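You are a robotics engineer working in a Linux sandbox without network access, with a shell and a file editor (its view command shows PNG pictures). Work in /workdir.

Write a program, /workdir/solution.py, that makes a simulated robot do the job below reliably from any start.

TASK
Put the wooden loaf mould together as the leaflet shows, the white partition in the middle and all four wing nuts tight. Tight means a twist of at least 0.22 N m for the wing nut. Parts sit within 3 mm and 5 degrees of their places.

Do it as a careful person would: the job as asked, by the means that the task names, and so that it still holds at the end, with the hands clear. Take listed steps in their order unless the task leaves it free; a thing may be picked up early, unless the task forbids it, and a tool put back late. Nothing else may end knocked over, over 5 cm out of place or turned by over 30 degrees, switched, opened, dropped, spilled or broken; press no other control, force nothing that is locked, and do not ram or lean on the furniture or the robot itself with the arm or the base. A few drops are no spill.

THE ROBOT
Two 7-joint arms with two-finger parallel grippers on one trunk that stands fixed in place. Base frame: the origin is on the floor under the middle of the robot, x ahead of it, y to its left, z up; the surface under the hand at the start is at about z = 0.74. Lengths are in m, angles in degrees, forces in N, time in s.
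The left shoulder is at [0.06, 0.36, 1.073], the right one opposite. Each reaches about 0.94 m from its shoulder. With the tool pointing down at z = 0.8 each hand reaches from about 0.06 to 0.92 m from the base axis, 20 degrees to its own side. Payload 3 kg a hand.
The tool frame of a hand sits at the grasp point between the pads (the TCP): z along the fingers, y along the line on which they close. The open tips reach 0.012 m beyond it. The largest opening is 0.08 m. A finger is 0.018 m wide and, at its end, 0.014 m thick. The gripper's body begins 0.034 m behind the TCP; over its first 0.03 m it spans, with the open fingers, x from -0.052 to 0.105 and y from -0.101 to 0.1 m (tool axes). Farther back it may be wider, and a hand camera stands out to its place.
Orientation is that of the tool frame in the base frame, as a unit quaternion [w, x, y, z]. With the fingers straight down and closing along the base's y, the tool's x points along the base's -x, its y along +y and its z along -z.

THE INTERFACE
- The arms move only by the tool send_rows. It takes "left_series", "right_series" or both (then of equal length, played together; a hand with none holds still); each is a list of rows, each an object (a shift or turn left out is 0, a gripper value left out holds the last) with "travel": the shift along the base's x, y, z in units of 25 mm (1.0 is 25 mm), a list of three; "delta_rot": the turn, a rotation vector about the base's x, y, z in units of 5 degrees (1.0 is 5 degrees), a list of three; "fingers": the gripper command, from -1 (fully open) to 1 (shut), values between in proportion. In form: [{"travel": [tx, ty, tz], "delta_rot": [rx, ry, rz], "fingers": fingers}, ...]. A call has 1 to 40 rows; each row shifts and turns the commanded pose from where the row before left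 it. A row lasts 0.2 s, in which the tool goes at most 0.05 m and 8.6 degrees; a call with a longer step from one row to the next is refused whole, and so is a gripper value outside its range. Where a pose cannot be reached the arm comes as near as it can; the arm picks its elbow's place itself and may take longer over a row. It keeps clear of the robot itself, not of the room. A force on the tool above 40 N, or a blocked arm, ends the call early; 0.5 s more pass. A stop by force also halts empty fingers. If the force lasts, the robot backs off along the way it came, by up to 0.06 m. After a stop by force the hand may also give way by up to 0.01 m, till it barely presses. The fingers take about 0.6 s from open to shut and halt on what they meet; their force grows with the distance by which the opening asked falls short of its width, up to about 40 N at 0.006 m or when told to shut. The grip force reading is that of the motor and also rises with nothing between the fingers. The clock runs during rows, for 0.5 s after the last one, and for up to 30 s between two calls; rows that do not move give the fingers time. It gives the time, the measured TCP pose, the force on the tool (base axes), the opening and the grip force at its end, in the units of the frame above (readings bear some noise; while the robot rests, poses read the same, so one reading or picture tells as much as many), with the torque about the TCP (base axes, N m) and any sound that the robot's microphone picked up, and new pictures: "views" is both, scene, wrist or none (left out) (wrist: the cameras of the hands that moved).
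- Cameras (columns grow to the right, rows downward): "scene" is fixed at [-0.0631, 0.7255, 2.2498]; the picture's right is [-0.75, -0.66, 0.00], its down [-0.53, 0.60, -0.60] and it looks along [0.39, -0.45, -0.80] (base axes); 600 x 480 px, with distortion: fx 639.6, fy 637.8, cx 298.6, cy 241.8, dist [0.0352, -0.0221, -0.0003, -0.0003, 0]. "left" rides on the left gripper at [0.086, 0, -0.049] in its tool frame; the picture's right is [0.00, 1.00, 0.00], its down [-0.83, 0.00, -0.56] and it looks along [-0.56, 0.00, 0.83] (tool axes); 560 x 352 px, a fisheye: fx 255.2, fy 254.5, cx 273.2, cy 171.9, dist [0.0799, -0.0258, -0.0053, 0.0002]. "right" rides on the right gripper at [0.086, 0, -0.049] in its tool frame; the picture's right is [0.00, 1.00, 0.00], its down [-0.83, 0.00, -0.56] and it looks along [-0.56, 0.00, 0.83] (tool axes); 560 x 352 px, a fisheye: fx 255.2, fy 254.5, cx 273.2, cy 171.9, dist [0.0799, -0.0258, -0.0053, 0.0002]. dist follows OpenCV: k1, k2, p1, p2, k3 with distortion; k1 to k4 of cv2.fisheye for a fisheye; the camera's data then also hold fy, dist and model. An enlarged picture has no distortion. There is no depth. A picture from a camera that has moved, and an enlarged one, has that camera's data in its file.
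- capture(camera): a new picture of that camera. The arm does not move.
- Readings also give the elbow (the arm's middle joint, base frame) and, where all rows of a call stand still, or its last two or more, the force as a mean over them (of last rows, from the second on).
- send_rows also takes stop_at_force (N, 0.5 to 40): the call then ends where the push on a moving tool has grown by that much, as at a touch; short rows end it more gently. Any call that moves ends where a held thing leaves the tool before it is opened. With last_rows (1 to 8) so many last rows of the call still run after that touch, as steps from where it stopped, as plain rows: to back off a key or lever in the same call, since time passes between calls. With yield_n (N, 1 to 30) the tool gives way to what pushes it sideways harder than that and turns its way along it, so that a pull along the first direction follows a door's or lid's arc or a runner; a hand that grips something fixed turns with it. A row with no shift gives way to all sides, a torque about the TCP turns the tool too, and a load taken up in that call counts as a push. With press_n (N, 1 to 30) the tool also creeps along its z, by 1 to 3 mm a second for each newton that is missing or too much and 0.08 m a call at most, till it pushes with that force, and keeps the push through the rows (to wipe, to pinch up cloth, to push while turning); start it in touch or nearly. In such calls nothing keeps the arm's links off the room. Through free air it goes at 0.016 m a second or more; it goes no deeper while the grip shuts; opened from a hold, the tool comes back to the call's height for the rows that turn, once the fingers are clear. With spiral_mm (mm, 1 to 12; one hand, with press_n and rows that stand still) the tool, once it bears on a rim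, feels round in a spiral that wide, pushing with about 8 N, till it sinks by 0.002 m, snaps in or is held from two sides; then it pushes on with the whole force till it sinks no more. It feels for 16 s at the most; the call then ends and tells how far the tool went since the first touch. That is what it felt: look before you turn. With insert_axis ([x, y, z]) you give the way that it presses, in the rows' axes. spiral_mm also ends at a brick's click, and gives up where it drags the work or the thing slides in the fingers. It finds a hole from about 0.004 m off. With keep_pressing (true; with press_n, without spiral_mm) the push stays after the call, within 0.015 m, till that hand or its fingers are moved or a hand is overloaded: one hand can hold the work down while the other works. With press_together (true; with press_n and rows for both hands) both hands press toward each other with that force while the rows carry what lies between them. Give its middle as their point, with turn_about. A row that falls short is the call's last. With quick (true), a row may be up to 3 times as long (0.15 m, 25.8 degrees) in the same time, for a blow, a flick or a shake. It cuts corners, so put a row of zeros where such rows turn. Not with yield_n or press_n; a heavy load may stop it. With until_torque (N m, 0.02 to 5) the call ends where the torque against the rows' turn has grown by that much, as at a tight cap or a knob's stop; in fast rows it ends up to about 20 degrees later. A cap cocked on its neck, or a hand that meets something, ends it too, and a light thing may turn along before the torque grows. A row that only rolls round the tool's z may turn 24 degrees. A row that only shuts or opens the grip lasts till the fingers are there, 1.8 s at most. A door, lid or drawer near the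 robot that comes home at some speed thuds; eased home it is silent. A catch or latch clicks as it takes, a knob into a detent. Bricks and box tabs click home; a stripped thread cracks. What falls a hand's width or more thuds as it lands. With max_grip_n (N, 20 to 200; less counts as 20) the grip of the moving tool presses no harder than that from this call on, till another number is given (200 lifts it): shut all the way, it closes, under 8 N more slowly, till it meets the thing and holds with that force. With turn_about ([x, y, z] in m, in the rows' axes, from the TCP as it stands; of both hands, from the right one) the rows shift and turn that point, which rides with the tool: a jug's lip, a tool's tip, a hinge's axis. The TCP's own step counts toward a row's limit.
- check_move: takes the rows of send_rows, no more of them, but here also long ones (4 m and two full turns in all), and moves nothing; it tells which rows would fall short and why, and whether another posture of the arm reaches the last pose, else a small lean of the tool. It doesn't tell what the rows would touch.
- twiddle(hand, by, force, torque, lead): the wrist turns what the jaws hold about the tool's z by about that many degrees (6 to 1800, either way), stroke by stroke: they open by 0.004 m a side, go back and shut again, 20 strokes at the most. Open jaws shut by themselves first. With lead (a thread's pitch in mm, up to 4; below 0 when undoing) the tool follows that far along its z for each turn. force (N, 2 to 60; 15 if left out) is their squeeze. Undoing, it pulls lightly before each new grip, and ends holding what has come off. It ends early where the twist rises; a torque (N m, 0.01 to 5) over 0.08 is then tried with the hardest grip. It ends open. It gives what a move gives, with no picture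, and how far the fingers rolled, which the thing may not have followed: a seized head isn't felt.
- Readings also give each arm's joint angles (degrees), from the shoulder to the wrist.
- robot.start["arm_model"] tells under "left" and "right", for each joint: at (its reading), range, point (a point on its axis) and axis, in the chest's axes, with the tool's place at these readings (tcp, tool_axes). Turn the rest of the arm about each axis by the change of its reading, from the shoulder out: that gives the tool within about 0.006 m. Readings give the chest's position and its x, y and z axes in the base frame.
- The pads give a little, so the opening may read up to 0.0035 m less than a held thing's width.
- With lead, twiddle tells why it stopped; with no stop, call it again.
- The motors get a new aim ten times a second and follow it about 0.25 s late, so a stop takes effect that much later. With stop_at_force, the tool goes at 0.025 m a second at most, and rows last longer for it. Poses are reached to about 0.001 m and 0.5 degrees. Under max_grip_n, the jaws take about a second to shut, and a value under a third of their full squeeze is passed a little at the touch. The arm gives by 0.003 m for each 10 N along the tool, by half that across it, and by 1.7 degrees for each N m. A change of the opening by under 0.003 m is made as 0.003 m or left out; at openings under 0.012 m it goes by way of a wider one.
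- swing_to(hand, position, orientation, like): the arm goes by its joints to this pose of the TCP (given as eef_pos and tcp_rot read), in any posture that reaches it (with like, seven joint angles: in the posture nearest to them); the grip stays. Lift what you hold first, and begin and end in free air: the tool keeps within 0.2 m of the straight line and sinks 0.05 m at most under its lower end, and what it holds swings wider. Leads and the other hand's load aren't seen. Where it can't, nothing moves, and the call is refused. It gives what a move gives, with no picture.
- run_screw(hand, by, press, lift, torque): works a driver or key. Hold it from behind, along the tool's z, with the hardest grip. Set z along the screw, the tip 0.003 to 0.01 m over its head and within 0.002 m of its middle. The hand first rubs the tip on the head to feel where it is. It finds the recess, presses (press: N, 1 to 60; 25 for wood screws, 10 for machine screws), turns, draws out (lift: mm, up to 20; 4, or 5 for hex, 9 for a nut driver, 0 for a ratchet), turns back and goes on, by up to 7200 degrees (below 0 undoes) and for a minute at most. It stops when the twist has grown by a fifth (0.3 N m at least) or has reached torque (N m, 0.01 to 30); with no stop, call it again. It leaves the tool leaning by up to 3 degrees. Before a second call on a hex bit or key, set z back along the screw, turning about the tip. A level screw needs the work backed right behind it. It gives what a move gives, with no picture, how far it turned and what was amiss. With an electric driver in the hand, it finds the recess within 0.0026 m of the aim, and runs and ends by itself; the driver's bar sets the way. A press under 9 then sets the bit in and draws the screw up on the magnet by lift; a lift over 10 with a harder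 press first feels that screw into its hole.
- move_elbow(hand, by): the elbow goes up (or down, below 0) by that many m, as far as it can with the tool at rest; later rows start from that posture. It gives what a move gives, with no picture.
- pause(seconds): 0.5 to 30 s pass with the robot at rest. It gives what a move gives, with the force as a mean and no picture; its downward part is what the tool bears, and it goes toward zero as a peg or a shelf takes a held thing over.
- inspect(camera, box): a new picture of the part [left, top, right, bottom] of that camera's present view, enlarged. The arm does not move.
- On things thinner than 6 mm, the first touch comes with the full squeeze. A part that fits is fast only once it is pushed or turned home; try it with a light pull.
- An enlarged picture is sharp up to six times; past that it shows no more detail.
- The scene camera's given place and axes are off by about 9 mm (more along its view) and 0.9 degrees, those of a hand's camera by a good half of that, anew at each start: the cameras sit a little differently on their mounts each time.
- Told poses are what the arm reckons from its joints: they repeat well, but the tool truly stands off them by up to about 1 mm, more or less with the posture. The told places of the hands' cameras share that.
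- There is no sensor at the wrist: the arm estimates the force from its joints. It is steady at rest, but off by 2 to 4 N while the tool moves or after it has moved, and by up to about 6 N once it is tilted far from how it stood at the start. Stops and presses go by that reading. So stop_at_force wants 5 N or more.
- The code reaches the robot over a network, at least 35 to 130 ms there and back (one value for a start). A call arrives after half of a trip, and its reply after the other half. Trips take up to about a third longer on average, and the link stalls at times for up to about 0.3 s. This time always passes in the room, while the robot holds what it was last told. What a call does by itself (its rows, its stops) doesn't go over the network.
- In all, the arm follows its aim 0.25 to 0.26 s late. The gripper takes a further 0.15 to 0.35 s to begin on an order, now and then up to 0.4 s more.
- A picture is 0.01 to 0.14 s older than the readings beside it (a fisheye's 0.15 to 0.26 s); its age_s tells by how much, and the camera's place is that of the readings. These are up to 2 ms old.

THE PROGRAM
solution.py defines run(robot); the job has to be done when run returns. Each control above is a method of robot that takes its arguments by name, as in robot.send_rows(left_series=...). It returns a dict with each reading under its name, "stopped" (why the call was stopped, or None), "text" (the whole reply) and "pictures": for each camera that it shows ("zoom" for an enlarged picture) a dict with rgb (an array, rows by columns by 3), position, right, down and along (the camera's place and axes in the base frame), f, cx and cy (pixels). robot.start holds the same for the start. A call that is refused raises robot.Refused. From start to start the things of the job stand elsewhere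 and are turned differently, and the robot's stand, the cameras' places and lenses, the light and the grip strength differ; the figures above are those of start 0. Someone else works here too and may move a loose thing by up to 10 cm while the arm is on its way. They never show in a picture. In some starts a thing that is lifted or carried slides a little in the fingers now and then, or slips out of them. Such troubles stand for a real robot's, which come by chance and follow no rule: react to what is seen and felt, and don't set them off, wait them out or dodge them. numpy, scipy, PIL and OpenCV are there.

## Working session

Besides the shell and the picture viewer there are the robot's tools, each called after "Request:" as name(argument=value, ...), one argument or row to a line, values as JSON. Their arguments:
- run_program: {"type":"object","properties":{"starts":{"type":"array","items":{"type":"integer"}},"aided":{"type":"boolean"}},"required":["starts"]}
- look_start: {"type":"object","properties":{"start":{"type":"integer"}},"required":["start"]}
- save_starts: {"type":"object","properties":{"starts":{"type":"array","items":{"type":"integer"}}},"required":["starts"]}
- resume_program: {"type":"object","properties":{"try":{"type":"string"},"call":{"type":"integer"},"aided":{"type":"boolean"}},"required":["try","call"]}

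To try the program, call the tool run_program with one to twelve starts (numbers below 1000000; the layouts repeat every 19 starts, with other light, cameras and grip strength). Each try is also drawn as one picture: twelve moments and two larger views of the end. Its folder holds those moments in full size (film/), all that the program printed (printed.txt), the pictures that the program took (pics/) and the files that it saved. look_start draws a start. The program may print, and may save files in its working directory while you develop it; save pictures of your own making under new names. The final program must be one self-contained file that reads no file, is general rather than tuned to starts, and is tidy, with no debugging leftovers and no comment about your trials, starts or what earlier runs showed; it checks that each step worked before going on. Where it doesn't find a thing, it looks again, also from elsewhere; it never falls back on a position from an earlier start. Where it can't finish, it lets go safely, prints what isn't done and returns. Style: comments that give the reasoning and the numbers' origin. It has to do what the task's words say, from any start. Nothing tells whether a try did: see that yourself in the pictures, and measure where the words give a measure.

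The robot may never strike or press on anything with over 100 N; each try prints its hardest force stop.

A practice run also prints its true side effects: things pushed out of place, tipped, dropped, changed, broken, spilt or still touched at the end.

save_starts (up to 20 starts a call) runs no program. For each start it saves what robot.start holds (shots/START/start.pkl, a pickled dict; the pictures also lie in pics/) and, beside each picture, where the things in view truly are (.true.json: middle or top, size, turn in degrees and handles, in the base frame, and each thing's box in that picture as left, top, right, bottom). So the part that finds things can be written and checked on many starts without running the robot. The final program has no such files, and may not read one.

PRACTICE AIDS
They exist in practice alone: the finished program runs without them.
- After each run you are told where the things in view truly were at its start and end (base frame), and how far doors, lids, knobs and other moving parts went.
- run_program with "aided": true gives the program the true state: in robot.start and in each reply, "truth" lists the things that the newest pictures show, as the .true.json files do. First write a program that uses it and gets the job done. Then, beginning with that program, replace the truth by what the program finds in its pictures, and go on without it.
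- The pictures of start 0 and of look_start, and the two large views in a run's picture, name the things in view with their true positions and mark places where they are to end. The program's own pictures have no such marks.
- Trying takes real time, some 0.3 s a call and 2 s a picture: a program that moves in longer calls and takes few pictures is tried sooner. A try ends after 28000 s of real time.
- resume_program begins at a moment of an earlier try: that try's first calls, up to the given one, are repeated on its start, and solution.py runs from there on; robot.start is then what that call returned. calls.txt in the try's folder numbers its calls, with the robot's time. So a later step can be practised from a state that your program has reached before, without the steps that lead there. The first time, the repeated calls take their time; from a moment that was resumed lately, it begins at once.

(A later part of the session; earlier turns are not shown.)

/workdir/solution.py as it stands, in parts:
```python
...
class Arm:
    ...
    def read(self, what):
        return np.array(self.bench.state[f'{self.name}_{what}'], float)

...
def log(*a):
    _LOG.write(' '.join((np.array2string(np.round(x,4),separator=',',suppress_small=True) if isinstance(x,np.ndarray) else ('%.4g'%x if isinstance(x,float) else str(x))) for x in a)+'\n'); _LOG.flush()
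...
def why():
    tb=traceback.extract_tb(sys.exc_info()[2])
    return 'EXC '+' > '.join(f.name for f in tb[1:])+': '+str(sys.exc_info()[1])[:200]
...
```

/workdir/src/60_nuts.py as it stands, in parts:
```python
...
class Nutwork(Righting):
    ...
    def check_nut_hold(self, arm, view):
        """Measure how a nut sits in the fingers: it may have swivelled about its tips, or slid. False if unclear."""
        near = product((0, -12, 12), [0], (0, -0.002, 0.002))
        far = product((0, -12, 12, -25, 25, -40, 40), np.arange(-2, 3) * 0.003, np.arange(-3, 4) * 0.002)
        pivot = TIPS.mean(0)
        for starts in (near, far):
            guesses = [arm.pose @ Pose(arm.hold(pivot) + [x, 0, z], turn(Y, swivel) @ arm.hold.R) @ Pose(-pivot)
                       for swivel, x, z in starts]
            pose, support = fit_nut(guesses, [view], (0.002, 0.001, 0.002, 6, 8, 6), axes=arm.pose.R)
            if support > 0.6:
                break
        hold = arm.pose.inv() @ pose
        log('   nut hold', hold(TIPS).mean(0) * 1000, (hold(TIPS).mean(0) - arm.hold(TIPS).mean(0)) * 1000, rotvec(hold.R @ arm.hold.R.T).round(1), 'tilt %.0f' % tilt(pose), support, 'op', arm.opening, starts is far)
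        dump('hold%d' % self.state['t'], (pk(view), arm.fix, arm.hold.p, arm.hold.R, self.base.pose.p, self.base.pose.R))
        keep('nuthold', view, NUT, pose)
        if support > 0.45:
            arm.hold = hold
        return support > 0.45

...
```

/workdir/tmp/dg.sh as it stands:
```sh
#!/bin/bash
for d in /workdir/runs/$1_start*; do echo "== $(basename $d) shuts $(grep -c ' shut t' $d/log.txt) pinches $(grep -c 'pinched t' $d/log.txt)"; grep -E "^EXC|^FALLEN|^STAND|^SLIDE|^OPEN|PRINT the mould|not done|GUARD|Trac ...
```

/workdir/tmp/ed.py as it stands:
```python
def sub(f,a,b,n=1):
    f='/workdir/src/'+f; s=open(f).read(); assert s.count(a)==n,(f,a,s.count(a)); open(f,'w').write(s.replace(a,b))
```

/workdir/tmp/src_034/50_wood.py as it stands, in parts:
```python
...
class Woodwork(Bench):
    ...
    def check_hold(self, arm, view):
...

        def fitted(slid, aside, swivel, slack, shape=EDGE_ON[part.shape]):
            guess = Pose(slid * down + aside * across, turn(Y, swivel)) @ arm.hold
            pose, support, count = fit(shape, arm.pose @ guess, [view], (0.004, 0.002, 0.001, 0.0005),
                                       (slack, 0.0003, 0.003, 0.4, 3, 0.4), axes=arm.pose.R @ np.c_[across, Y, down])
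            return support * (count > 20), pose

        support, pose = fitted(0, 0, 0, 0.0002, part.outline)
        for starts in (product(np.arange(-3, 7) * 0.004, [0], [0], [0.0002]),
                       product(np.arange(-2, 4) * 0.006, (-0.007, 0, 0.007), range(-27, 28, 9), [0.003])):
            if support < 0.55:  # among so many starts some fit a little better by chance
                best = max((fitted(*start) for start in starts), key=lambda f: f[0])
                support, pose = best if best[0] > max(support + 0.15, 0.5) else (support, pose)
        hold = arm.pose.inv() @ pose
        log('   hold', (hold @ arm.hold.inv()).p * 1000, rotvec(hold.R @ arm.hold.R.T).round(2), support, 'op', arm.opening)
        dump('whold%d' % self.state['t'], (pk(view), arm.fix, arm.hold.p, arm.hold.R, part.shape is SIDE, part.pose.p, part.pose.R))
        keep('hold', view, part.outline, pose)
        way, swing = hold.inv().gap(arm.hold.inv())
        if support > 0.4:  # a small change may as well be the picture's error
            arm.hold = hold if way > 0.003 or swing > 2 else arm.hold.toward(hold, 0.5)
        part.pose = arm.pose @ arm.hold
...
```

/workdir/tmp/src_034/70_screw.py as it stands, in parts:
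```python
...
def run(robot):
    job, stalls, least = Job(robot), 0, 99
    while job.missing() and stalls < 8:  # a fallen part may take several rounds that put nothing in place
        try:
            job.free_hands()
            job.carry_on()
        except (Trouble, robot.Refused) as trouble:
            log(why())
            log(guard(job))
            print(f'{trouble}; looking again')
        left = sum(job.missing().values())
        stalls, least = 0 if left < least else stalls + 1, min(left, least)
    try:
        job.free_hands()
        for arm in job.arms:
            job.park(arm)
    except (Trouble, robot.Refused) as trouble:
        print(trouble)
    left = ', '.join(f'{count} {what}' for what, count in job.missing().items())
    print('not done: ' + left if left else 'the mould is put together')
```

Request:
run_program(
  starts=[222,223,224,225,226,227,228,229,230,231,232,233],
)

```text
start 222: the program ran to its end; ended at 1637 s after 941 calls; force stops 0; side effects: none; picture: runs/037_start222/film.png
truly, at the start (base frame, m): studded base board middle [0.678, 0.002, 0.786], turned -10.0 degrees; grooved side middle [0.604, 0.239, 0.779], turned 176.0 degrees; end wall middle [0.725, 0.356, 0.779], turned -96.0 degrees; grooved side middle [0.615, -0.192, 0.779], turned 5.0 degrees; end wall middle [0.662, -0.265, 0.779], turned -85.0 degrees; loaf partition middle [0.668, -0.335, 0.779], turned -85.0 degrees; wing nut middle [0.637, 0.385, 0.752], turned 58.0 degrees; wing nut middle [0.786, 0.39, 0.752], turned 133.0 degrees; wing nut middle [0.509, -0.292, 0.752], turned 82.0 degrees; wing nut middle [0.523, -0.337, 0.756], turned -10.0 degrees; right mould parts board middle [0.621, -0.264, 0.749], turned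 -85.0 degrees; left mould parts board middle [0.682, 0.33, 0.749], turned -96.0 degrees
truly, at the end (base frame, m): studded base board middle [0.639, 0.005, 0.786], turned -12.0 degrees; grooved side middle [0.649, 0.057, 0.79], turned 169.0 degrees; end wall middle [0.544, 0.025, 0.79], turned -11.0 degrees; grooved side middle [0.628, -0.046, 0.79], turned -11.0 degrees; end wall middle [0.732, -0.014, 0.79], turned -12.0 degrees; loaf partition middle [0.638, 0.005, 0.79], turned -11.0 degrees; wing nut middle [0.534, 0.08, 0.833], turned -122.0 degrees; wing nut middle [0.765, 0.033, 0.833], turned -100.0 degrees; wing nut middle [0.513, -0.022, 0.833], turned -102.0 degrees; wing nut middle [0.745, -0.069, 0.833], turned -24.0 degrees

start 223: the program ran to its end; ended at 1735 s after 942 calls; force stops 0; side effects: none; picture: runs/037_start223/film.png
truly, at the start (base frame, m): studded base board middle [0.579, -0.022, 0.786], turned 165.0 degrees; grooved side middle [0.669, 0.232, 0.779], turned 3.0 degrees; end wall middle [0.618, 0.267, 0.779], turned -86.0 degrees; grooved side middle [0.531, -0.294, 0.779], turned 13.0 degrees; end wall middle [0.587, -0.36, 0.779], turned -77.0 degrees; loaf partition middle [0.603, -0.429, 0.779], turned -77.0 degrees; wing nut middle [0.707, 0.3, 0.752], turned 120.0 degrees; wing nut middle [0.573, 0.336, 0.752], turned 170.0 degrees; wing nut middle [0.383, -0.38, 0.748], turned -111.0 degrees; wing nut middle [0.405, -0.474, 0.746], turned 59.0 degrees; left mould parts board middle [0.58, 0.235, 0.749], turned -86.0 degrees; right mould parts board middle [0.547, -0.364, 0.749], turned -77.0 degrees
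truly, at the end (base frame, m): studded base board middle [0.578, -0.022, 0.786], turned 165.0 degrees; grooved side middle [0.591, 0.029, 0.79], turned 165.0 degrees; end wall middle [0.485, 0.005, 0.79], turned 165.0 degrees; grooved side middle [0.564, -0.072, 0.79], turned -15.0 degrees; end wall middle [0.669, -0.047, 0.79], turned -15.0 degrees; loaf partition middle [0.577, -0.022, 0.79], turned -15.0 degrees; wing nut middle [0.706, -0.002, 0.833], turned -142.0 degrees; wing nut middle [0.478, 0.059, 0.833], turned 158.0 degrees; wing nut middle [0.451, -0.041, 0.833], turned -127.0 degrees; wing nut middle [0.679, -0.103, 0.833], turned -26.0 degrees; right mould parts board middle [0.552, -0.367, 0.749], turned -76.0 degrees

start 224: the program ran to its end; ended at 2402 s after 1427 calls; force stops 0; side effects: none; picture: runs/037_start224/film.png
truly, at the start (base frame, m): studded base board middle [0.53, 0.144, 0.786], turned 14.0 degrees; grooved side middle [0.491, 0.339, 0.779], turned -168.0 degrees; end wall middle [0.56, 0.444, 0.779], turned -81.0 degrees; grooved side middle [0.504, -0.122, 0.779], turned 11.0 degrees; end wall middle [0.508, -0.198, 0.779], turned -81.0 degrees; loaf partition middle [0.519, -0.268, 0.779], turned -81.0 degrees; wing nut middle [0.366, 0.374, 0.746], turned 158.0 degrees; wing nut middle [0.469, 0.432, 0.752], turned -28.0 degrees; wing nut middle [0.347, -0.246, 0.752], turned 15.0 degrees; wing nut middle [0.385, -0.314, 0.752], turned -155.0 degrees; right mould parts board middle [0.468, -0.2, 0.749], turned -81.0 degrees; loaf mould leaflet middle [0.848, 0.067, 0.873], turned -88.0 degrees; left mould parts board middle [0.525, 0.408, 0.749], turned -81.0 degrees
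truly, at the end (base frame, m): studded base board middle [0.528, 0.147, 0.786], turned 13.0 degrees; grooved side middle [0.515, 0.198, 0.79], turned -167.0 degrees; end wall middle [0.62, 0.168, 0.79], turned -167.0 degrees; grooved side middle [0.539, 0.095, 0.79], turned 13.0 degrees; end wall middle [0.434, 0.123, 0.79], turned 13.0 degrees; loaf partition middle [0.527, 0.146, 0.79], turned 13.0 degrees; wing nut middle [0.402, 0.17, 0.833], turned 175.0 degrees; wing nut middle [0.631, 0.224, 0.833], turned -89.0 degrees; wing nut middle [0.425, 0.069, 0.833], turned 176.0 degrees; wing nut middle [0.655, 0.123, 0.833], turned 83.0 degrees; left mould parts board middle [0.525, 0.408, 0.749], turned -81.0 degrees

start 225: the program ran to its end; ended at 1602 s after 866 calls; force stops 0; side effects: none; picture: runs/037_start225/film.png
truly, at the start (base frame, m): studded base board middle [0.68, 0.014, 0.786], turned 173.0 degrees; grooved side middle [0.685, 0.323, 0.779], turned 23.0 degrees; end wall middle [0.682, 0.432, 0.779], turned -67.0 degrees; grooved side middle [0.661, -0.175, 0.779], turned -8.0 degrees; end wall middle [0.69, -0.257, 0.779], turned -98.0 degrees; loaf partition middle [0.68, -0.326, 0.779], turned -98.0 degrees; wing nut middle [0.562, 0.343, 0.756], turned 13.0 degrees; wing nut middle [0.764, 0.463, 0.752], turned 3.0 degrees; wing nut middle [0.534, -0.206, 0.752], turned -118.0 degrees; wing nut middle [0.539, -0.334, 0.752], turned -9.0 degrees; left mould parts board middle [0.657, 0.389, 0.749], turned -67.0 degrees; right mould parts board middle [0.651, -0.246, 0.749], turned -98.0 degrees
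truly, at the end (base frame, m): studded base board middle [0.654, 0.024, 0.786], turned 174.0 degrees; grooved side middle [0.659, 0.076, 0.79], turned 174.0 degrees; end wall middle [0.749, 0.015, 0.79], turned -6.0 degrees; grooved side middle [0.648, -0.028, 0.79], turned -6.0 degrees; end wall middle [0.558, 0.034, 0.79], turned -6.0 degrees; loaf partition middle [0.653, 0.025, 0.79], turned 174.0 degrees; wing nut middle [0.542, 0.088, 0.833], turned -16.0 degrees; wing nut middle [0.777, 0.063, 0.833], turned -114.0 degrees; wing nut middle [0.531, -0.015, 0.833], turned 178.0 degrees; wing nut middle [0.766, -0.04, 0.833], turned -22.0 degrees

start 226: the program ran to its end; ended at 1684 s after 931 calls; force stops 0; side effects: none; picture: runs/037_start226/film.png
truly, at the start (base frame, m): studded base board middle [0.674, -0.002, 0.786], turned -26.0 degrees; grooved side middle [0.676, 0.209, 0.779], turned -1.0 degrees; end wall middle [0.719, 0.311, 0.779], turned -91.0 degrees; grooved side middle [0.676, -0.205, 0.779], turned -7.0 degrees; end wall middle [0.706, -0.287, 0.779], turned -97.0 degrees; loaf partition middle [0.697, -0.356, 0.779], turned -97.0 degrees; wing nut middle [0.633, 0.327, 0.752], turned 53.0 degrees; wing nut middle [0.67, 0.388, 0.752], turned -16.0 degrees; wing nut middle [0.506, -0.266, 0.747], turned 157.0 degrees; wing nut middle [0.554, -0.328, 0.756], turned -22.0 degrees; right mould parts board middle [0.666, -0.277, 0.749], turned -97.0 degrees; left mould parts board middle [0.678, 0.281, 0.749], turned -91.0 degrees
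truly, at the end (base frame, m): studded base board middle [0.638, -0.024, 0.786], turned -27.0 degrees; grooved side middle [0.661, 0.023, 0.79], turned 153.0 degrees; end wall middle [0.552, 0.02, 0.79], turned -26.0 degrees; grooved side middle [0.614, -0.071, 0.79], turned -27.0 degrees; end wall middle [0.722, -0.068, 0.79], turned 153.0 degrees; loaf partition middle [0.638, -0.023, 0.79], turned 153.0 degrees; wing nut middle [0.509, -0.018, 0.833], turned 143.0 degrees; wing nut middle [0.556, 0.075, 0.833], turned -26.0 degrees; wing nut middle [0.767, -0.031, 0.833], turned 140.0 degrees; wing nut middle [0.72, -0.124, 0.833], turned -37.0 degrees

start 227: the program ran to its end; ended at 2222 s after 1266 calls; force stops 1, the hardest at 40 N; side effects: none; picture: runs/037_start227/film.png
truly, at the start (base frame, m): studded base board middle [0.608, 0.086, 0.786], turned 86.0 degrees; grooved side middle [0.582, 0.359, 0.779], turned 179.0 degrees; end wall middle [0.523, 0.439, 0.779], turned -89.0 degrees; grooved side middle [0.461, -0.13, 0.779], turned 5.0 degrees; end wall middle [0.507, -0.203, 0.779], turned -85.0 degrees; loaf partition middle [0.512, -0.273, 0.779], turned -85.0 degrees; wing nut middle [0.372, 0.299, 0.751], turned 22.0 degrees; wing nut middle [0.377, 0.499, 0.752], turned 145.0 degrees; wing nut middle [0.361, -0.205, 0.756], turned 10.0 degrees; wing nut middle [0.367, -0.259, 0.752], turned 18.0 degrees; left mould parts board middle [0.483, 0.409, 0.749], turned -89.0 degrees; loaf mould leaflet middle [0.835, 0.009, 0.873], turned -92.0 degrees; right mould parts board middle [0.467, -0.201, 0.749], turned -85.0 degrees
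truly, at the end (base frame, m): studded base board middle [0.581, 0.09, 0.786], turned 86.0 degrees; grooved side middle [0.632, 0.085, 0.79], turned 86.0 degrees; end wall middle [0.587, 0.185, 0.79], turned 86.0 degrees; grooved side middle [0.529, 0.092, 0.79], turned -94.0 degrees; end wall middle [0.574, -0.007, 0.79], turned 86.0 degrees; loaf partition middle [0.58, 0.088, 0.79], turned 86.0 degrees; wing nut middle [0.537, 0.211, 0.833], turned 75.0 degrees; wing nut middle [0.641, 0.204, 0.833], turned 84.0 degrees; wing nut middle [0.521, -0.025, 0.833], turned -92.0 degrees; wing nut middle [0.625, -0.032, 0.833], turned -3.0 degrees; left mould parts board middle [0.483, 0.408, 0.749], turned -89.0 degrees

start 228: the program ran to its end; ended at 2180 s after 1206 calls; force stops 0; side effects: none; picture: runs/037_start228/film.png
truly, at the start (base frame, m): studded base board middle [0.628, -0.056, 0.786], turned -35.0 degrees; grooved side middle [0.619, 0.203, 0.779], turned -7.0 degrees; end wall middle [0.671, 0.299, 0.779], turned -97.0 degrees; grooved side middle [0.64, -0.276, 0.779], turned -6.0 degrees; end wall middle [0.671, -0.357, 0.779], turned -96.0 degrees; loaf partition middle [0.663, -0.427, 0.779], turned -96.0 degrees; wing nut middle [0.751, 0.263, 0.752], turned 167.0 degrees; wing nut middle [0.664, 0.386, 0.749], turned -172.0 degrees; wing nut middle [0.495, -0.311, 0.752], turned -62.0 degrees; wing nut middle [0.741, -0.371, 0.752], turned -90.0 degrees; left mould parts board middle [0.627, 0.274, 0.749], turned -97.0 degrees; right mould parts board middle [0.632, -0.348, 0.749], turned -96.0 degrees
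truly, at the end (base frame, m): studded base board middle [0.614, -0.06, 0.786], turned -36.0 degrees; grooved side middle [0.644, -0.017, 0.79], turned 144.0 degrees; end wall middle [0.536, -0.002, 0.79], turned 144.0 degrees; grooved side middle [0.582, -0.102, 0.79], turned -36.0 degrees; end wall middle [0.69, -0.116, 0.79], turned 144.0 degrees; loaf partition middle [0.614, -0.058, 0.79], turned 144.0 degrees; wing nut middle [0.549, 0.052, 0.833], turned 47.0 degrees; wing nut middle [0.488, -0.033, 0.833], turned 135.0 degrees; wing nut middle [0.679, -0.171, 0.833], turned -38.0 degrees; wing nut middle [0.74, -0.087, 0.833], turned -127.0 degrees

start 229: the program ran to its end; ended at 1656 s after 953 calls; force stops 0; side effects: none; picture: runs/037_start229/film.png
truly, at the start (base frame, m): studded base board middle [0.715, 0.079, 0.786], turned -97.0 degrees; grooved side middle [0.674, 0.306, 0.779], turned -4.0 degrees; end wall middle [0.722, 0.405, 0.779], turned -94.0 degrees; grooved side middle [0.636, -0.142, 0.779], turned 3.0 degrees; end wall middle [0.68, -0.217, 0.779], turned -87.0 degrees; loaf partition middle [0.683, -0.287, 0.779], turned -87.0 degrees; wing nut middle [0.761, 0.454, 0.752], turned -58.0 degrees; wing nut middle [0.659, 0.484, 0.752], turned 180.0 degrees; wing nut middle [0.498, -0.202, 0.752], turned -42.0 degrees; wing nut middle [0.561, -0.219, 0.752], turned -133.0 degrees; right mould parts board middle [0.64, -0.214, 0.749], turned -87.0 degrees; left mould parts board middle [0.679, 0.378, 0.749], turned -94.0 degrees
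truly, at the end (base frame, m): studded base board middle [0.715, 0.078, 0.786], turned -97.0 degrees; grooved side middle [0.768, 0.071, 0.79], turned 83.0 degrees; end wall middle [0.727, 0.173, 0.79], turned 83.0 degrees; grooved side middle [0.664, 0.083, 0.79], turned -97.0 degrees; end wall middle [0.705, -0.018, 0.79], turned -97.0 degrees; loaf partition middle [0.716, 0.077, 0.79], turned -97.0 degrees; wing nut middle [0.781, 0.189, 0.833], turned 92.0 degrees; wing nut middle [0.678, 0.202, 0.833], turned 85.0 degrees; wing nut middle [0.65, -0.033, 0.833], turned 71.0 degrees; wing nut middle [0.753, -0.045, 0.833], turned 64.0 degrees

start 230: the program ran to its end; ended at 2303 s after 1247 calls; force stops 0; side effects: none; picture: runs/037_start230/film.png
truly, at the start (base frame, m): studded base board middle [0.62, -0.03, 0.786], turned -90.0 degrees; grooved side middle [0.623, 0.2, 0.779], turned -162.0 degrees; end wall middle [0.608, 0.303, 0.779], turned -90.0 degrees; grooved side middle [0.739, -0.252, 0.779], turned 83.0 degrees; end wall middle [0.64, -0.329, 0.779], turned -95.0 degrees; loaf partition middle [0.634, -0.399, 0.779], turned -95.0 degrees; wing nut middle [0.433, 0.304, 0.752], turned 175.0 degrees; wing nut middle [0.609, 0.354, 0.752], turned -83.0 degrees; wing nut middle [0.646, -0.226, 0.752], turned -68.0 degrees; wing nut middle [0.529, -0.422, 0.751], turned 17.0 degrees; left mould parts board middle [0.568, 0.273, 0.749], turned -90.0 degrees; right mould parts board middle [0.6, -0.321, 0.749], turned -95.0 degrees; loaf mould leaflet middle [0.905, -0.148, 0.873], turned -83.0 degrees
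truly, at the end (base frame, m): studded base board middle [0.619, -0.031, 0.786], turned -90.0 degrees; grooved side middle [0.566, -0.031, 0.79], turned -90.0 degrees; end wall middle [0.619, 0.065, 0.79], turned 90.0 degrees; grooved side middle [0.67, -0.032, 0.79], turned 90.0 degrees; end wall middle [0.617, -0.127, 0.79], turned 90.0 degrees; loaf partition middle [0.619, -0.032, 0.79], turned -90.0 degrees; wing nut middle [0.567, 0.088, 0.833], turned 128.0 degrees; wing nut middle [0.671, 0.087, 0.833], turned -99.0 degrees; wing nut middle [0.67, -0.149, 0.833], turned -168.0 degrees; wing nut middle [0.566, -0.148, 0.833], turned -37.0 degrees

start 231: the program ran to its end; ended at 1652 s after 890 calls; force stops 0; side effects: none; picture: runs/037_start231/film.png
truly, at the start (base frame, m): studded base board middle [0.715, -0.036, 0.786], turned -93.0 degrees; grooved side middle [0.708, 0.208, 0.779], turned -164.0 degrees; end wall middle [0.675, 0.305, 0.779], turned -94.0 degrees; grooved side middle [0.659, -0.255, 0.779], turned 1.0 degrees; end wall middle [0.717, -0.347, 0.779], turned -95.0 degrees; loaf partition middle [0.711, -0.416, 0.779], turned -95.0 degrees; wing nut middle [0.486, 0.299, 0.752], turned 62.0 degrees; wing nut middle [0.684, 0.365, 0.752], turned -133.0 degrees; wing nut middle [0.539, -0.332, 0.752], turned -153.0 degrees; wing nut middle [0.611, -0.37, 0.752], turned 16.0 degrees; left mould parts board middle [0.633, 0.278, 0.749], turned -94.0 degrees; right mould parts board middle [0.677, -0.338, 0.749], turned -95.0 degrees
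truly, at the end (base frame, m): studded base board middle [0.715, -0.036, 0.786], turned -94.0 degrees; grooved side middle [0.662, -0.034, 0.79], turned -94.0 degrees; end wall middle [0.72, 0.059, 0.79], turned 86.0 degrees; grooved side middle [0.767, -0.041, 0.79], turned 86.0 degrees; end wall middle [0.709, -0.133, 0.79], turned 86.0 degrees; loaf partition middle [0.715, -0.038, 0.79], turned 86.0 degrees; wing nut middle [0.671, 0.085, 0.833], turned 144.0 degrees; wing nut middle [0.775, 0.078, 0.833], turned 112.0 degrees; wing nut middle [0.655, -0.15, 0.833], turned -106.0 degrees; wing nut middle [0.759, -0.158, 0.833], turned -10.0 degrees

start 232: the program ran to its end; ended at 1602 s after 896 calls; force stops 0; side effects: none; picture: runs/037_start232/film.png
truly, at the start (base frame, m): studded base board middle [0.521, -0.084, 0.786], turned 3.0 degrees; grooved side middle [0.447, 0.201, 0.779], turned -97.0 degrees; end wall middle [0.546, 0.231, 0.779], turned -101.0 degrees; grooved side middle [0.479, -0.268, 0.779], turned -6.0 degrees; end wall middle [0.511, -0.349, 0.779], turned -96.0 degrees; loaf partition middle [0.503, -0.418, 0.779], turned -96.0 degrees; wing nut middle [0.584, 0.19, 0.752], turned 23.0 degrees; wing nut middle [0.639, 0.266, 0.752], turned -80.0 degrees; wing nut middle [0.388, -0.308, 0.752], turned -6.0 degrees; wing nut middle [0.405, -0.43, 0.752], turned -98.0 degrees; loaf mould leaflet middle [0.801, 0.065, 0.873], turned -94.0 degrees; right mould parts board middle [0.472, -0.34, 0.749], turned -96.0 degrees; left mould parts board middle [0.501, 0.209, 0.749], turned -101.0 degrees
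truly, at the end (base frame, m): studded base board middle [0.48, -0.087, 0.786], turned 2.0 degrees; grooved side middle [0.477, -0.034, 0.79], turned -178.0 degrees; end wall middle [0.383, -0.089, 0.79], turned -178.0 degrees; grooved side middle [0.481, -0.139, 0.79], turned 2.0 degrees; end wall middle [0.575, -0.084, 0.79], turned -178.0 degrees; loaf partition middle [0.479, -0.087, 0.79], turned -178.0 degrees; wing nut middle [0.36, -0.039, 0.833], turned -9.0 degrees; wing nut middle [0.596, -0.031, 0.833], turned 75.0 degrees; wing nut middle [0.364, -0.143, 0.833], turned 170.0 degrees; wing nut middle [0.6, -0.135, 0.833], turned -129.0 degrees; right mould parts board middle [0.472, -0.34, 0.749], turned -96.0 degrees

start 233: the program ran to its end; ended at 1681 s after 932 calls; force stops 0; side effects: none; picture: runs/037_start233/film.png
truly, at the start (base frame, m): studded base board middle [0.698, 0.058, 0.786], turned -86.0 degrees; grooved side middle [0.725, 0.422, 0.779], turned 177.0 degrees; end wall middle [0.7, 0.386, 0.779], turned -93.0 degrees; grooved side middle [0.671, -0.162, 0.779], turned -3.0 degrees; end wall middle [0.706, -0.242, 0.779], turned -93.0 degrees; loaf partition middle [0.702, -0.311, 0.779], turned -93.0 degrees; wing nut middle [0.541, 0.396, 0.752], turned 176.0 degrees; wing nut middle [0.736, 0.473, 0.746], turned -98.0 degrees; wing nut middle [0.507, -0.138, 0.747], turned -78.0 degrees; wing nut middle [0.617, -0.254, 0.752], turned 151.0 degrees; left mould parts board middle [0.659, 0.359, 0.749], turned -93.0 degrees; right mould parts board middle [0.666, -0.234, 0.749], turned -93.0 degrees
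truly, at the end (base frame, m): studded base board middle [0.698, 0.059, 0.786], turned -86.0 degrees; grooved side middle [0.75, 0.061, 0.79], turned 94.0 degrees; end wall middle [0.69, 0.154, 0.79], turned 94.0 degrees; grooved side middle [0.646, 0.054, 0.79], turned -86.0 degrees; end wall middle [0.706, -0.038, 0.79], turned 94.0 degrees; loaf partition middle [0.697, 0.057, 0.79], turned 94.0 degrees; wing nut middle [0.638, 0.173, 0.833], turned 132.0 degrees; wing nut middle [0.742, 0.18, 0.833], turned 84.0 degrees; wing nut middle [0.654, -0.063, 0.833], turned -2.0 degrees; wing nut middle [0.758, -0.056, 0.833], turned 0.0 degrees
```

```bash
cd /workdir; tmp/dg.sh 037 110 | cut -c1-160; grep -H "^STOP" runs/037_*/log.txt | cut -c1-400; n=$(grep -n "^STOP" runs/037_start227/log.txt | head -1 | cut -d: -f1); sed -n "$((n-8)),$((n+10))p" runs/037_start227/log.txt | cut -c1-170
```

```text
== 037_start222 shuts 6 pinches 8
T6.229 T6.199 T6.352 T6.222 PRINT the mould is put together
== 037_start223 shuts 5 pinches 12
T6.221 T6.25 T6.255 T6.265 PRINT the mould is put together
== 037_start224 shuts 5 pinches 15
! put_nut.turn_over.set_down.come_down.travel: the nut slipped out of the fingers
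T6.233 T6.249 ! put_nut.screw_on.onto_stud.stand_over.travel: the nut slipped out of the fingers
! put_nut.study: a nut is not where it seemed to be
T6.339 ! put_nut.turn_over.set_down.come_down.travel: the nut slipped out of the fingers
! put_nut.turn_over.set_down.come_down.travel: the nut slipped out of the fingers
! put_nut.screw_on.onto_stud.stand_over.travel: the nut slipped out of the fingers
T6.281 PRINT the mould is put together
== 037_start225 shuts 6 pinches 8
T6.247 T6.259 T6.246 T6.251 PRINT the mould is put together
== 037_start226 shuts 6 pinches 9
! put_nut.turn_over.set_down.come_down.travel: the nut slipped out of the fingers
T6.258 T6.198 T6.228 T6.267 PRINT the mould is put together
== 037_start227 shuts 7 pinches 11
! put_next.take.shift: the end wall slipped out of the fingers
! put_nut.screw_on.onto_stud.stand_over.travel: the nut slipped out of the fingers
T6.224 T6.345 ! put_nut.screw_on.onto_stud.stand_over.travel: the nut slipped out of the fingers
T6.256 T6.294 PRINT the mould is put together
== 037_start228 shuts 6 pinches 13
! put_nut.turn_over.set_down.come_down.travel: the nut slipped out of the fingers
T6.242 T6.228 ! put_nut.study: a nut is not where it seemed to be
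T6.233 ! put_nut.turn_over.pinch.shift: the nut slipped out of the fingers
T6.262 PRINT the mould is put together
== 037_start229 shuts 5 pinches 10
T6.286 T6.251 T6.23 T6.305 PRINT the mould is put together
== 037_start230 shuts 9 pinches 12
! put_next.put_wall.travel: the end wall slipped out of the fingers
FALLEN end wall [ 0.6115,-0.321 , 0.762 ] [-0.,-1., 0.] 0.6921
STAND end wall right lean 24 [-0.015 ,-0.0107, 0.033 ] 0.08 [ 52., 20.,-43.,148., -9., -4., 41.] 0
STAND end wall right lean 42 [-0.015,-0.   , 0.056] 0.024 [  11.,   4.,  10., 152., 111.,  26.,-145.] 0
! put_next.take: the end wall has slid in the fingers
T6.188 ! put_nut.turn_over.set_down.come_down.travel: the nut slipped out of the fingers
T6.258 T6.224 T6.217 PRINT the mould is put together
== 037_start231 shuts 5 pinches 9
T6.26 T6.219 T6.262 T6.287 PRINT the mould is put together
== 037_start232 shuts 6 pinches 9
T6.238 T6.237 T6.256 T6.242 PRINT the mould is put together
== 037_start233 shuts 5 pinches 12
T6.248 T6.222 T6.212 T6.231 PRINT the mould is put together
runs/037_start227/log.txt:STOP run > carry_on > put_nut > turn_over > pinch > come_down > line > send t 1023 [0.3998,0.1895,0.7549] stopped in row 6 (right hand): the force on the tool passed its limit at 40 N (the readings are from after the stop); the commanded pose is now the measured one
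   down err [-0.1952, 0.3001,-0.3131] [ 1.3,-0.3, 1.5] None
   travel t 998.7 [0.3999,0.1941,0.855 ] top 0.85 off 0.2 0.3 elbow 0.01 sunk -0.00 q7 -1
   find [0.43, 0.45, 0.46, 0.65]
   support 0.6593 [-0.4538,-1.6884,-1.6113] tilt 98
   [k045]
study right [0.3994,0.1924,0.746 ] tilt 98 roll 12 settled 0.1
   pick lean -26 cost 17 True [ 28., 38., 29.,119.,  5.,  8.,-50.]
   travel t 1017 [0.3998,0.1896,0.825 ] top 0.85 off 0.3 0.3 elbow 0.01 sunk 0.00 q7 4
STOP run > carry_on > put_nut > turn_over > pinch > come_down > line > send t 1023 [0.3998,0.1895,0.7549] stopped in row 6 (right hand): the force on the tool passed its 
   down err [ 0.0239,-0.1379,-0.0687] [1.9,0.3,0.6] stopped in row 6 (ri
   pinched t=1024.4 [0.3998,0.1894,0.7549] F [2. ,0.3,0.8] T [0.  ,0.32,0.08] op 0.0344 q7 -46 
   find [0.39, 0.47, 0.62, 0.78]
   nut hold [5.4266,0.0644,7.4795] [-0.2472, 0.0644,-0.3475] [-0.8, 0.5, 1. ] tilt 98 0.7792 op 0.0344 False
   [k046]
   set down [0.3938,0.1916,0.757 ] tilt 21 lean 51 [  39.,  35.,  22., 116.,-123.,  36., -44.]
   travel t 1034 [0.3938,0.1916,0.827 ] top 0.83 off 0.6 0.1 elbow 0.14 sunk 0.01 q7 21
   down err [0.3943,0.0724,0.0195] [0.8,0.7,4.5] None
   travel t 1047 [0.4008,0.1953,0.855 ] top 0.85 off 0.6 0.0 elbow 0.03 sunk -0.00 q7 -6
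   find [0.25, 0.25, 0.33, 0.56]
```

```bash
cd /workdir && cat > tmp/edit1.py <<'E'
exec(open('/workdir/tmp/ed.py').read())
sub('70_screw.py',"""        except (Trouble, robot.Refused) as trouble:
            log(why())
""","""        except Exception as trouble:  # whatever has cut a step short, the hands are freed and the table is seen anew
            log(why())
""")
sub('70_screw.py',"""    except (Trouble, robot.Refused) as trouble:
        print(trouble)
""","""    except (Trouble, robot.Refused) as trouble:
        print(trouble)
""")
E
python tmp/edit1.py && rm -rf tmp/src_037 && cp -r src tmp/src_037 && python tmp/final.py /workdir/solution.py && wc -l solution.py && sed -n 1,60p solution.py && grep -n -i -E "#.*(trial|\bstarts?\b|\bruns?\b|tried|earlier|debug|measured|tuned|seen in|turned out)" solution.py | cut -c1-170; grep -n -E "open\(|pickle|imwrite|truth|log\(|dump\(|keep\(" solution.py
```

```text
UNUSED const _
UNDEFINED []
2473 lines 130190 chars
2472 solution.py
"""Put the wooden loaf mould together: both sides, both end walls, the partition and four tight wing nuts.

The hand cameras look the table over and calibrate themselves on what they see. Parts are found by fitting
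their edges, and are looked at again before each grip and each insertion. Whenever a step doesn't work, the
table is looked over anew, what has fallen is stood up, and the job goes on from what is seen.
Lengths are in m, forces in N, and angles in degrees but for the joints', which are in radians.
"""
from collections import Counter
from itertools import islice, permutations, product

import cv2
import numpy as np
from scipy.ndimage import maximum_filter
from scipy.optimize import least_squares
from scipy.spatial.transform import Rotation as Rot

cv2.setNumThreads(1)
X, Y, Z = np.eye(3)
DOWN = np.diag([-1.0, 1.0, -1.0])       # fingers straight down, closing along the base's y
CAMERA = np.array([0.086, 0.0, -0.049])  # the hand camera's place in the tool frame
CAMERA_LEAN = 34.2                      # it looks this far off the tool's z, toward the fingers


class Trouble(Exception):
    """A step did not work."""


class Lost(Trouble):
    """A thing is not where it was, so the table has to be looked over again."""


def turn(axis, degrees):
    return Rot.from_rotvec(np.radians(degrees) * unit(np.asarray(axis, float))).as_matrix()


def unit(v):
    return v / (np.linalg.norm(v, axis=-1, keepdims=True) + 1e-12)


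def rotvec(R):
    """A rotation as a vector in degrees."""
    return np.degrees(Rot.from_matrix(R).as_rotvec())


def angle(a, b):
    return np.degrees(np.arccos(np.clip(unit(a) @ unit(b), -1, 1)))


def heading(v):
    return np.degrees(np.arctan2(v[1], v[0]))


class Pose:
    """A frame: its origin p and its axes, the columns of R."""
    def __init__(self, p=(0, 0, 0), R=np.eye(3)):
        self.p, self.R = np.array(p, float), np.array(R, float)

    def __matmul__(self, other):
        return Pose(self.p + self.R @ other.p, self.R @ other.R)

405:# The parts, as measured in enlarged pictures (m). Each frame lies in the middle of the part's foot.
970:    REST = np.radians([0, -10, 0, 130, 0, 58, 0])  # elbow up, as the arms start
1570:            if support < 0.55:  # among so many starts some fit a little better by chance
2213:FREE_RUN = 1500  # degrees that a nut surely runs free: it starts 5.5 mm above its seat, and the pitch is 1 mm
167:            self.blurred[blur] = cv2.GaussianBlur(np.log(self.rgb + np.float32(20)), (0, 0), blur)
323:def in_the_open(view, points, others=(), fingers=True):
360:        keep = in_the_open(view, pose(points), others, fingers)
709:            seen = in_the_open(view, points.reshape(-1, 3), others).reshape(steep.shape) & steep
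748:        views = sorted(views, key=lambda view: np.linalg.norm(view.p - middle) - in_the_open(view, middle[None])[0])[:7]
941:        seen = in_the_open(view, points, screens(others, wall)) & ((unit(view.p - points) * normals).sum(1) > 0.3)
```

```bash
cd /workdir && cat > tmp/edit1.py <<'E'
exec(open('/workdir/tmp/ed.py').read())
sub('50_wood.py',"""        for starts in (product(np.arange(-3, 7) * 0.004, [0], [0], [0.0002]),
                       product(np.arange(-2, 4) * 0.006, (-0.007, 0, 0.007), range(-27, 28, 9), [0.003])):
            if support < 0.55:  # among so many starts some fit a little better by chance
                best = max((fitted(*start) for start in starts), key=lambda f: f[0])
""","""        for guesses in (product(np.arange(-3, 7) * 0.004, [0], [0], [0.0002]),
                        product(np.arange(-2, 4) * 0.006, (-0.007, 0, 0.007), range(-27, 28, 9), [0.003])):
            if support < 0.55:  # among so many guesses some fit a little better by chance
                best = max((fitted(*guess) for guess in guesses), key=lambda f: f[0])
""")
sub('60_nuts.py',"for starts in (near, far):","for offsets in (near, far):")
sub('60_nuts.py',"for swivel, x, z in starts]","for swivel, x, z in offsets]")
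sub('60_nuts.py',"starts is far","offsets is far")
E
python tmp/edit1.py && python tmp/final.py /workdir/solution.py && python -m py_compile solution.py && cp solution.py tmp/final_038.py && grep -n -w starts solution.py; tail -22 solution.py
```

```text
UNUSED const _
UNDEFINED []
2473 lines 130196 chars
2213:FREE_RUN = 1500  # degrees that a nut surely runs free: it starts 5.5 mm above its seat, and the pitch is 1 mm
    far = arm.stretch(point)
    return abs(far - 0.55) + 100 * max(far - FARTHEST + 0.01, NEAREST - 0.02 - far, 0)


def run(robot):
    job, stalls, least = Job(robot), 0, 99
    while job.missing() and stalls < 8:  # a fallen part may take several rounds that put nothing in place
        try:
            job.free_hands()
            job.carry_on()
        except Exception as trouble:  # whatever has cut a step short, the hands are freed and the table is seen anew
            print(f'{trouble}; looking again')
        left = sum(job.missing().values())
        stalls, least = 0 if left < least else stalls + 1, min(left, least)
    try:
        job.free_hands()
        for arm in job.arms:
            job.park(arm)
    except (Trouble, robot.Refused) as trouble:
        print(trouble)
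    left = ', '.join(f'{count} {what}' for what, count in job.missing().items())
    print('not done: ' + left if left else 'the mould is put together')
```

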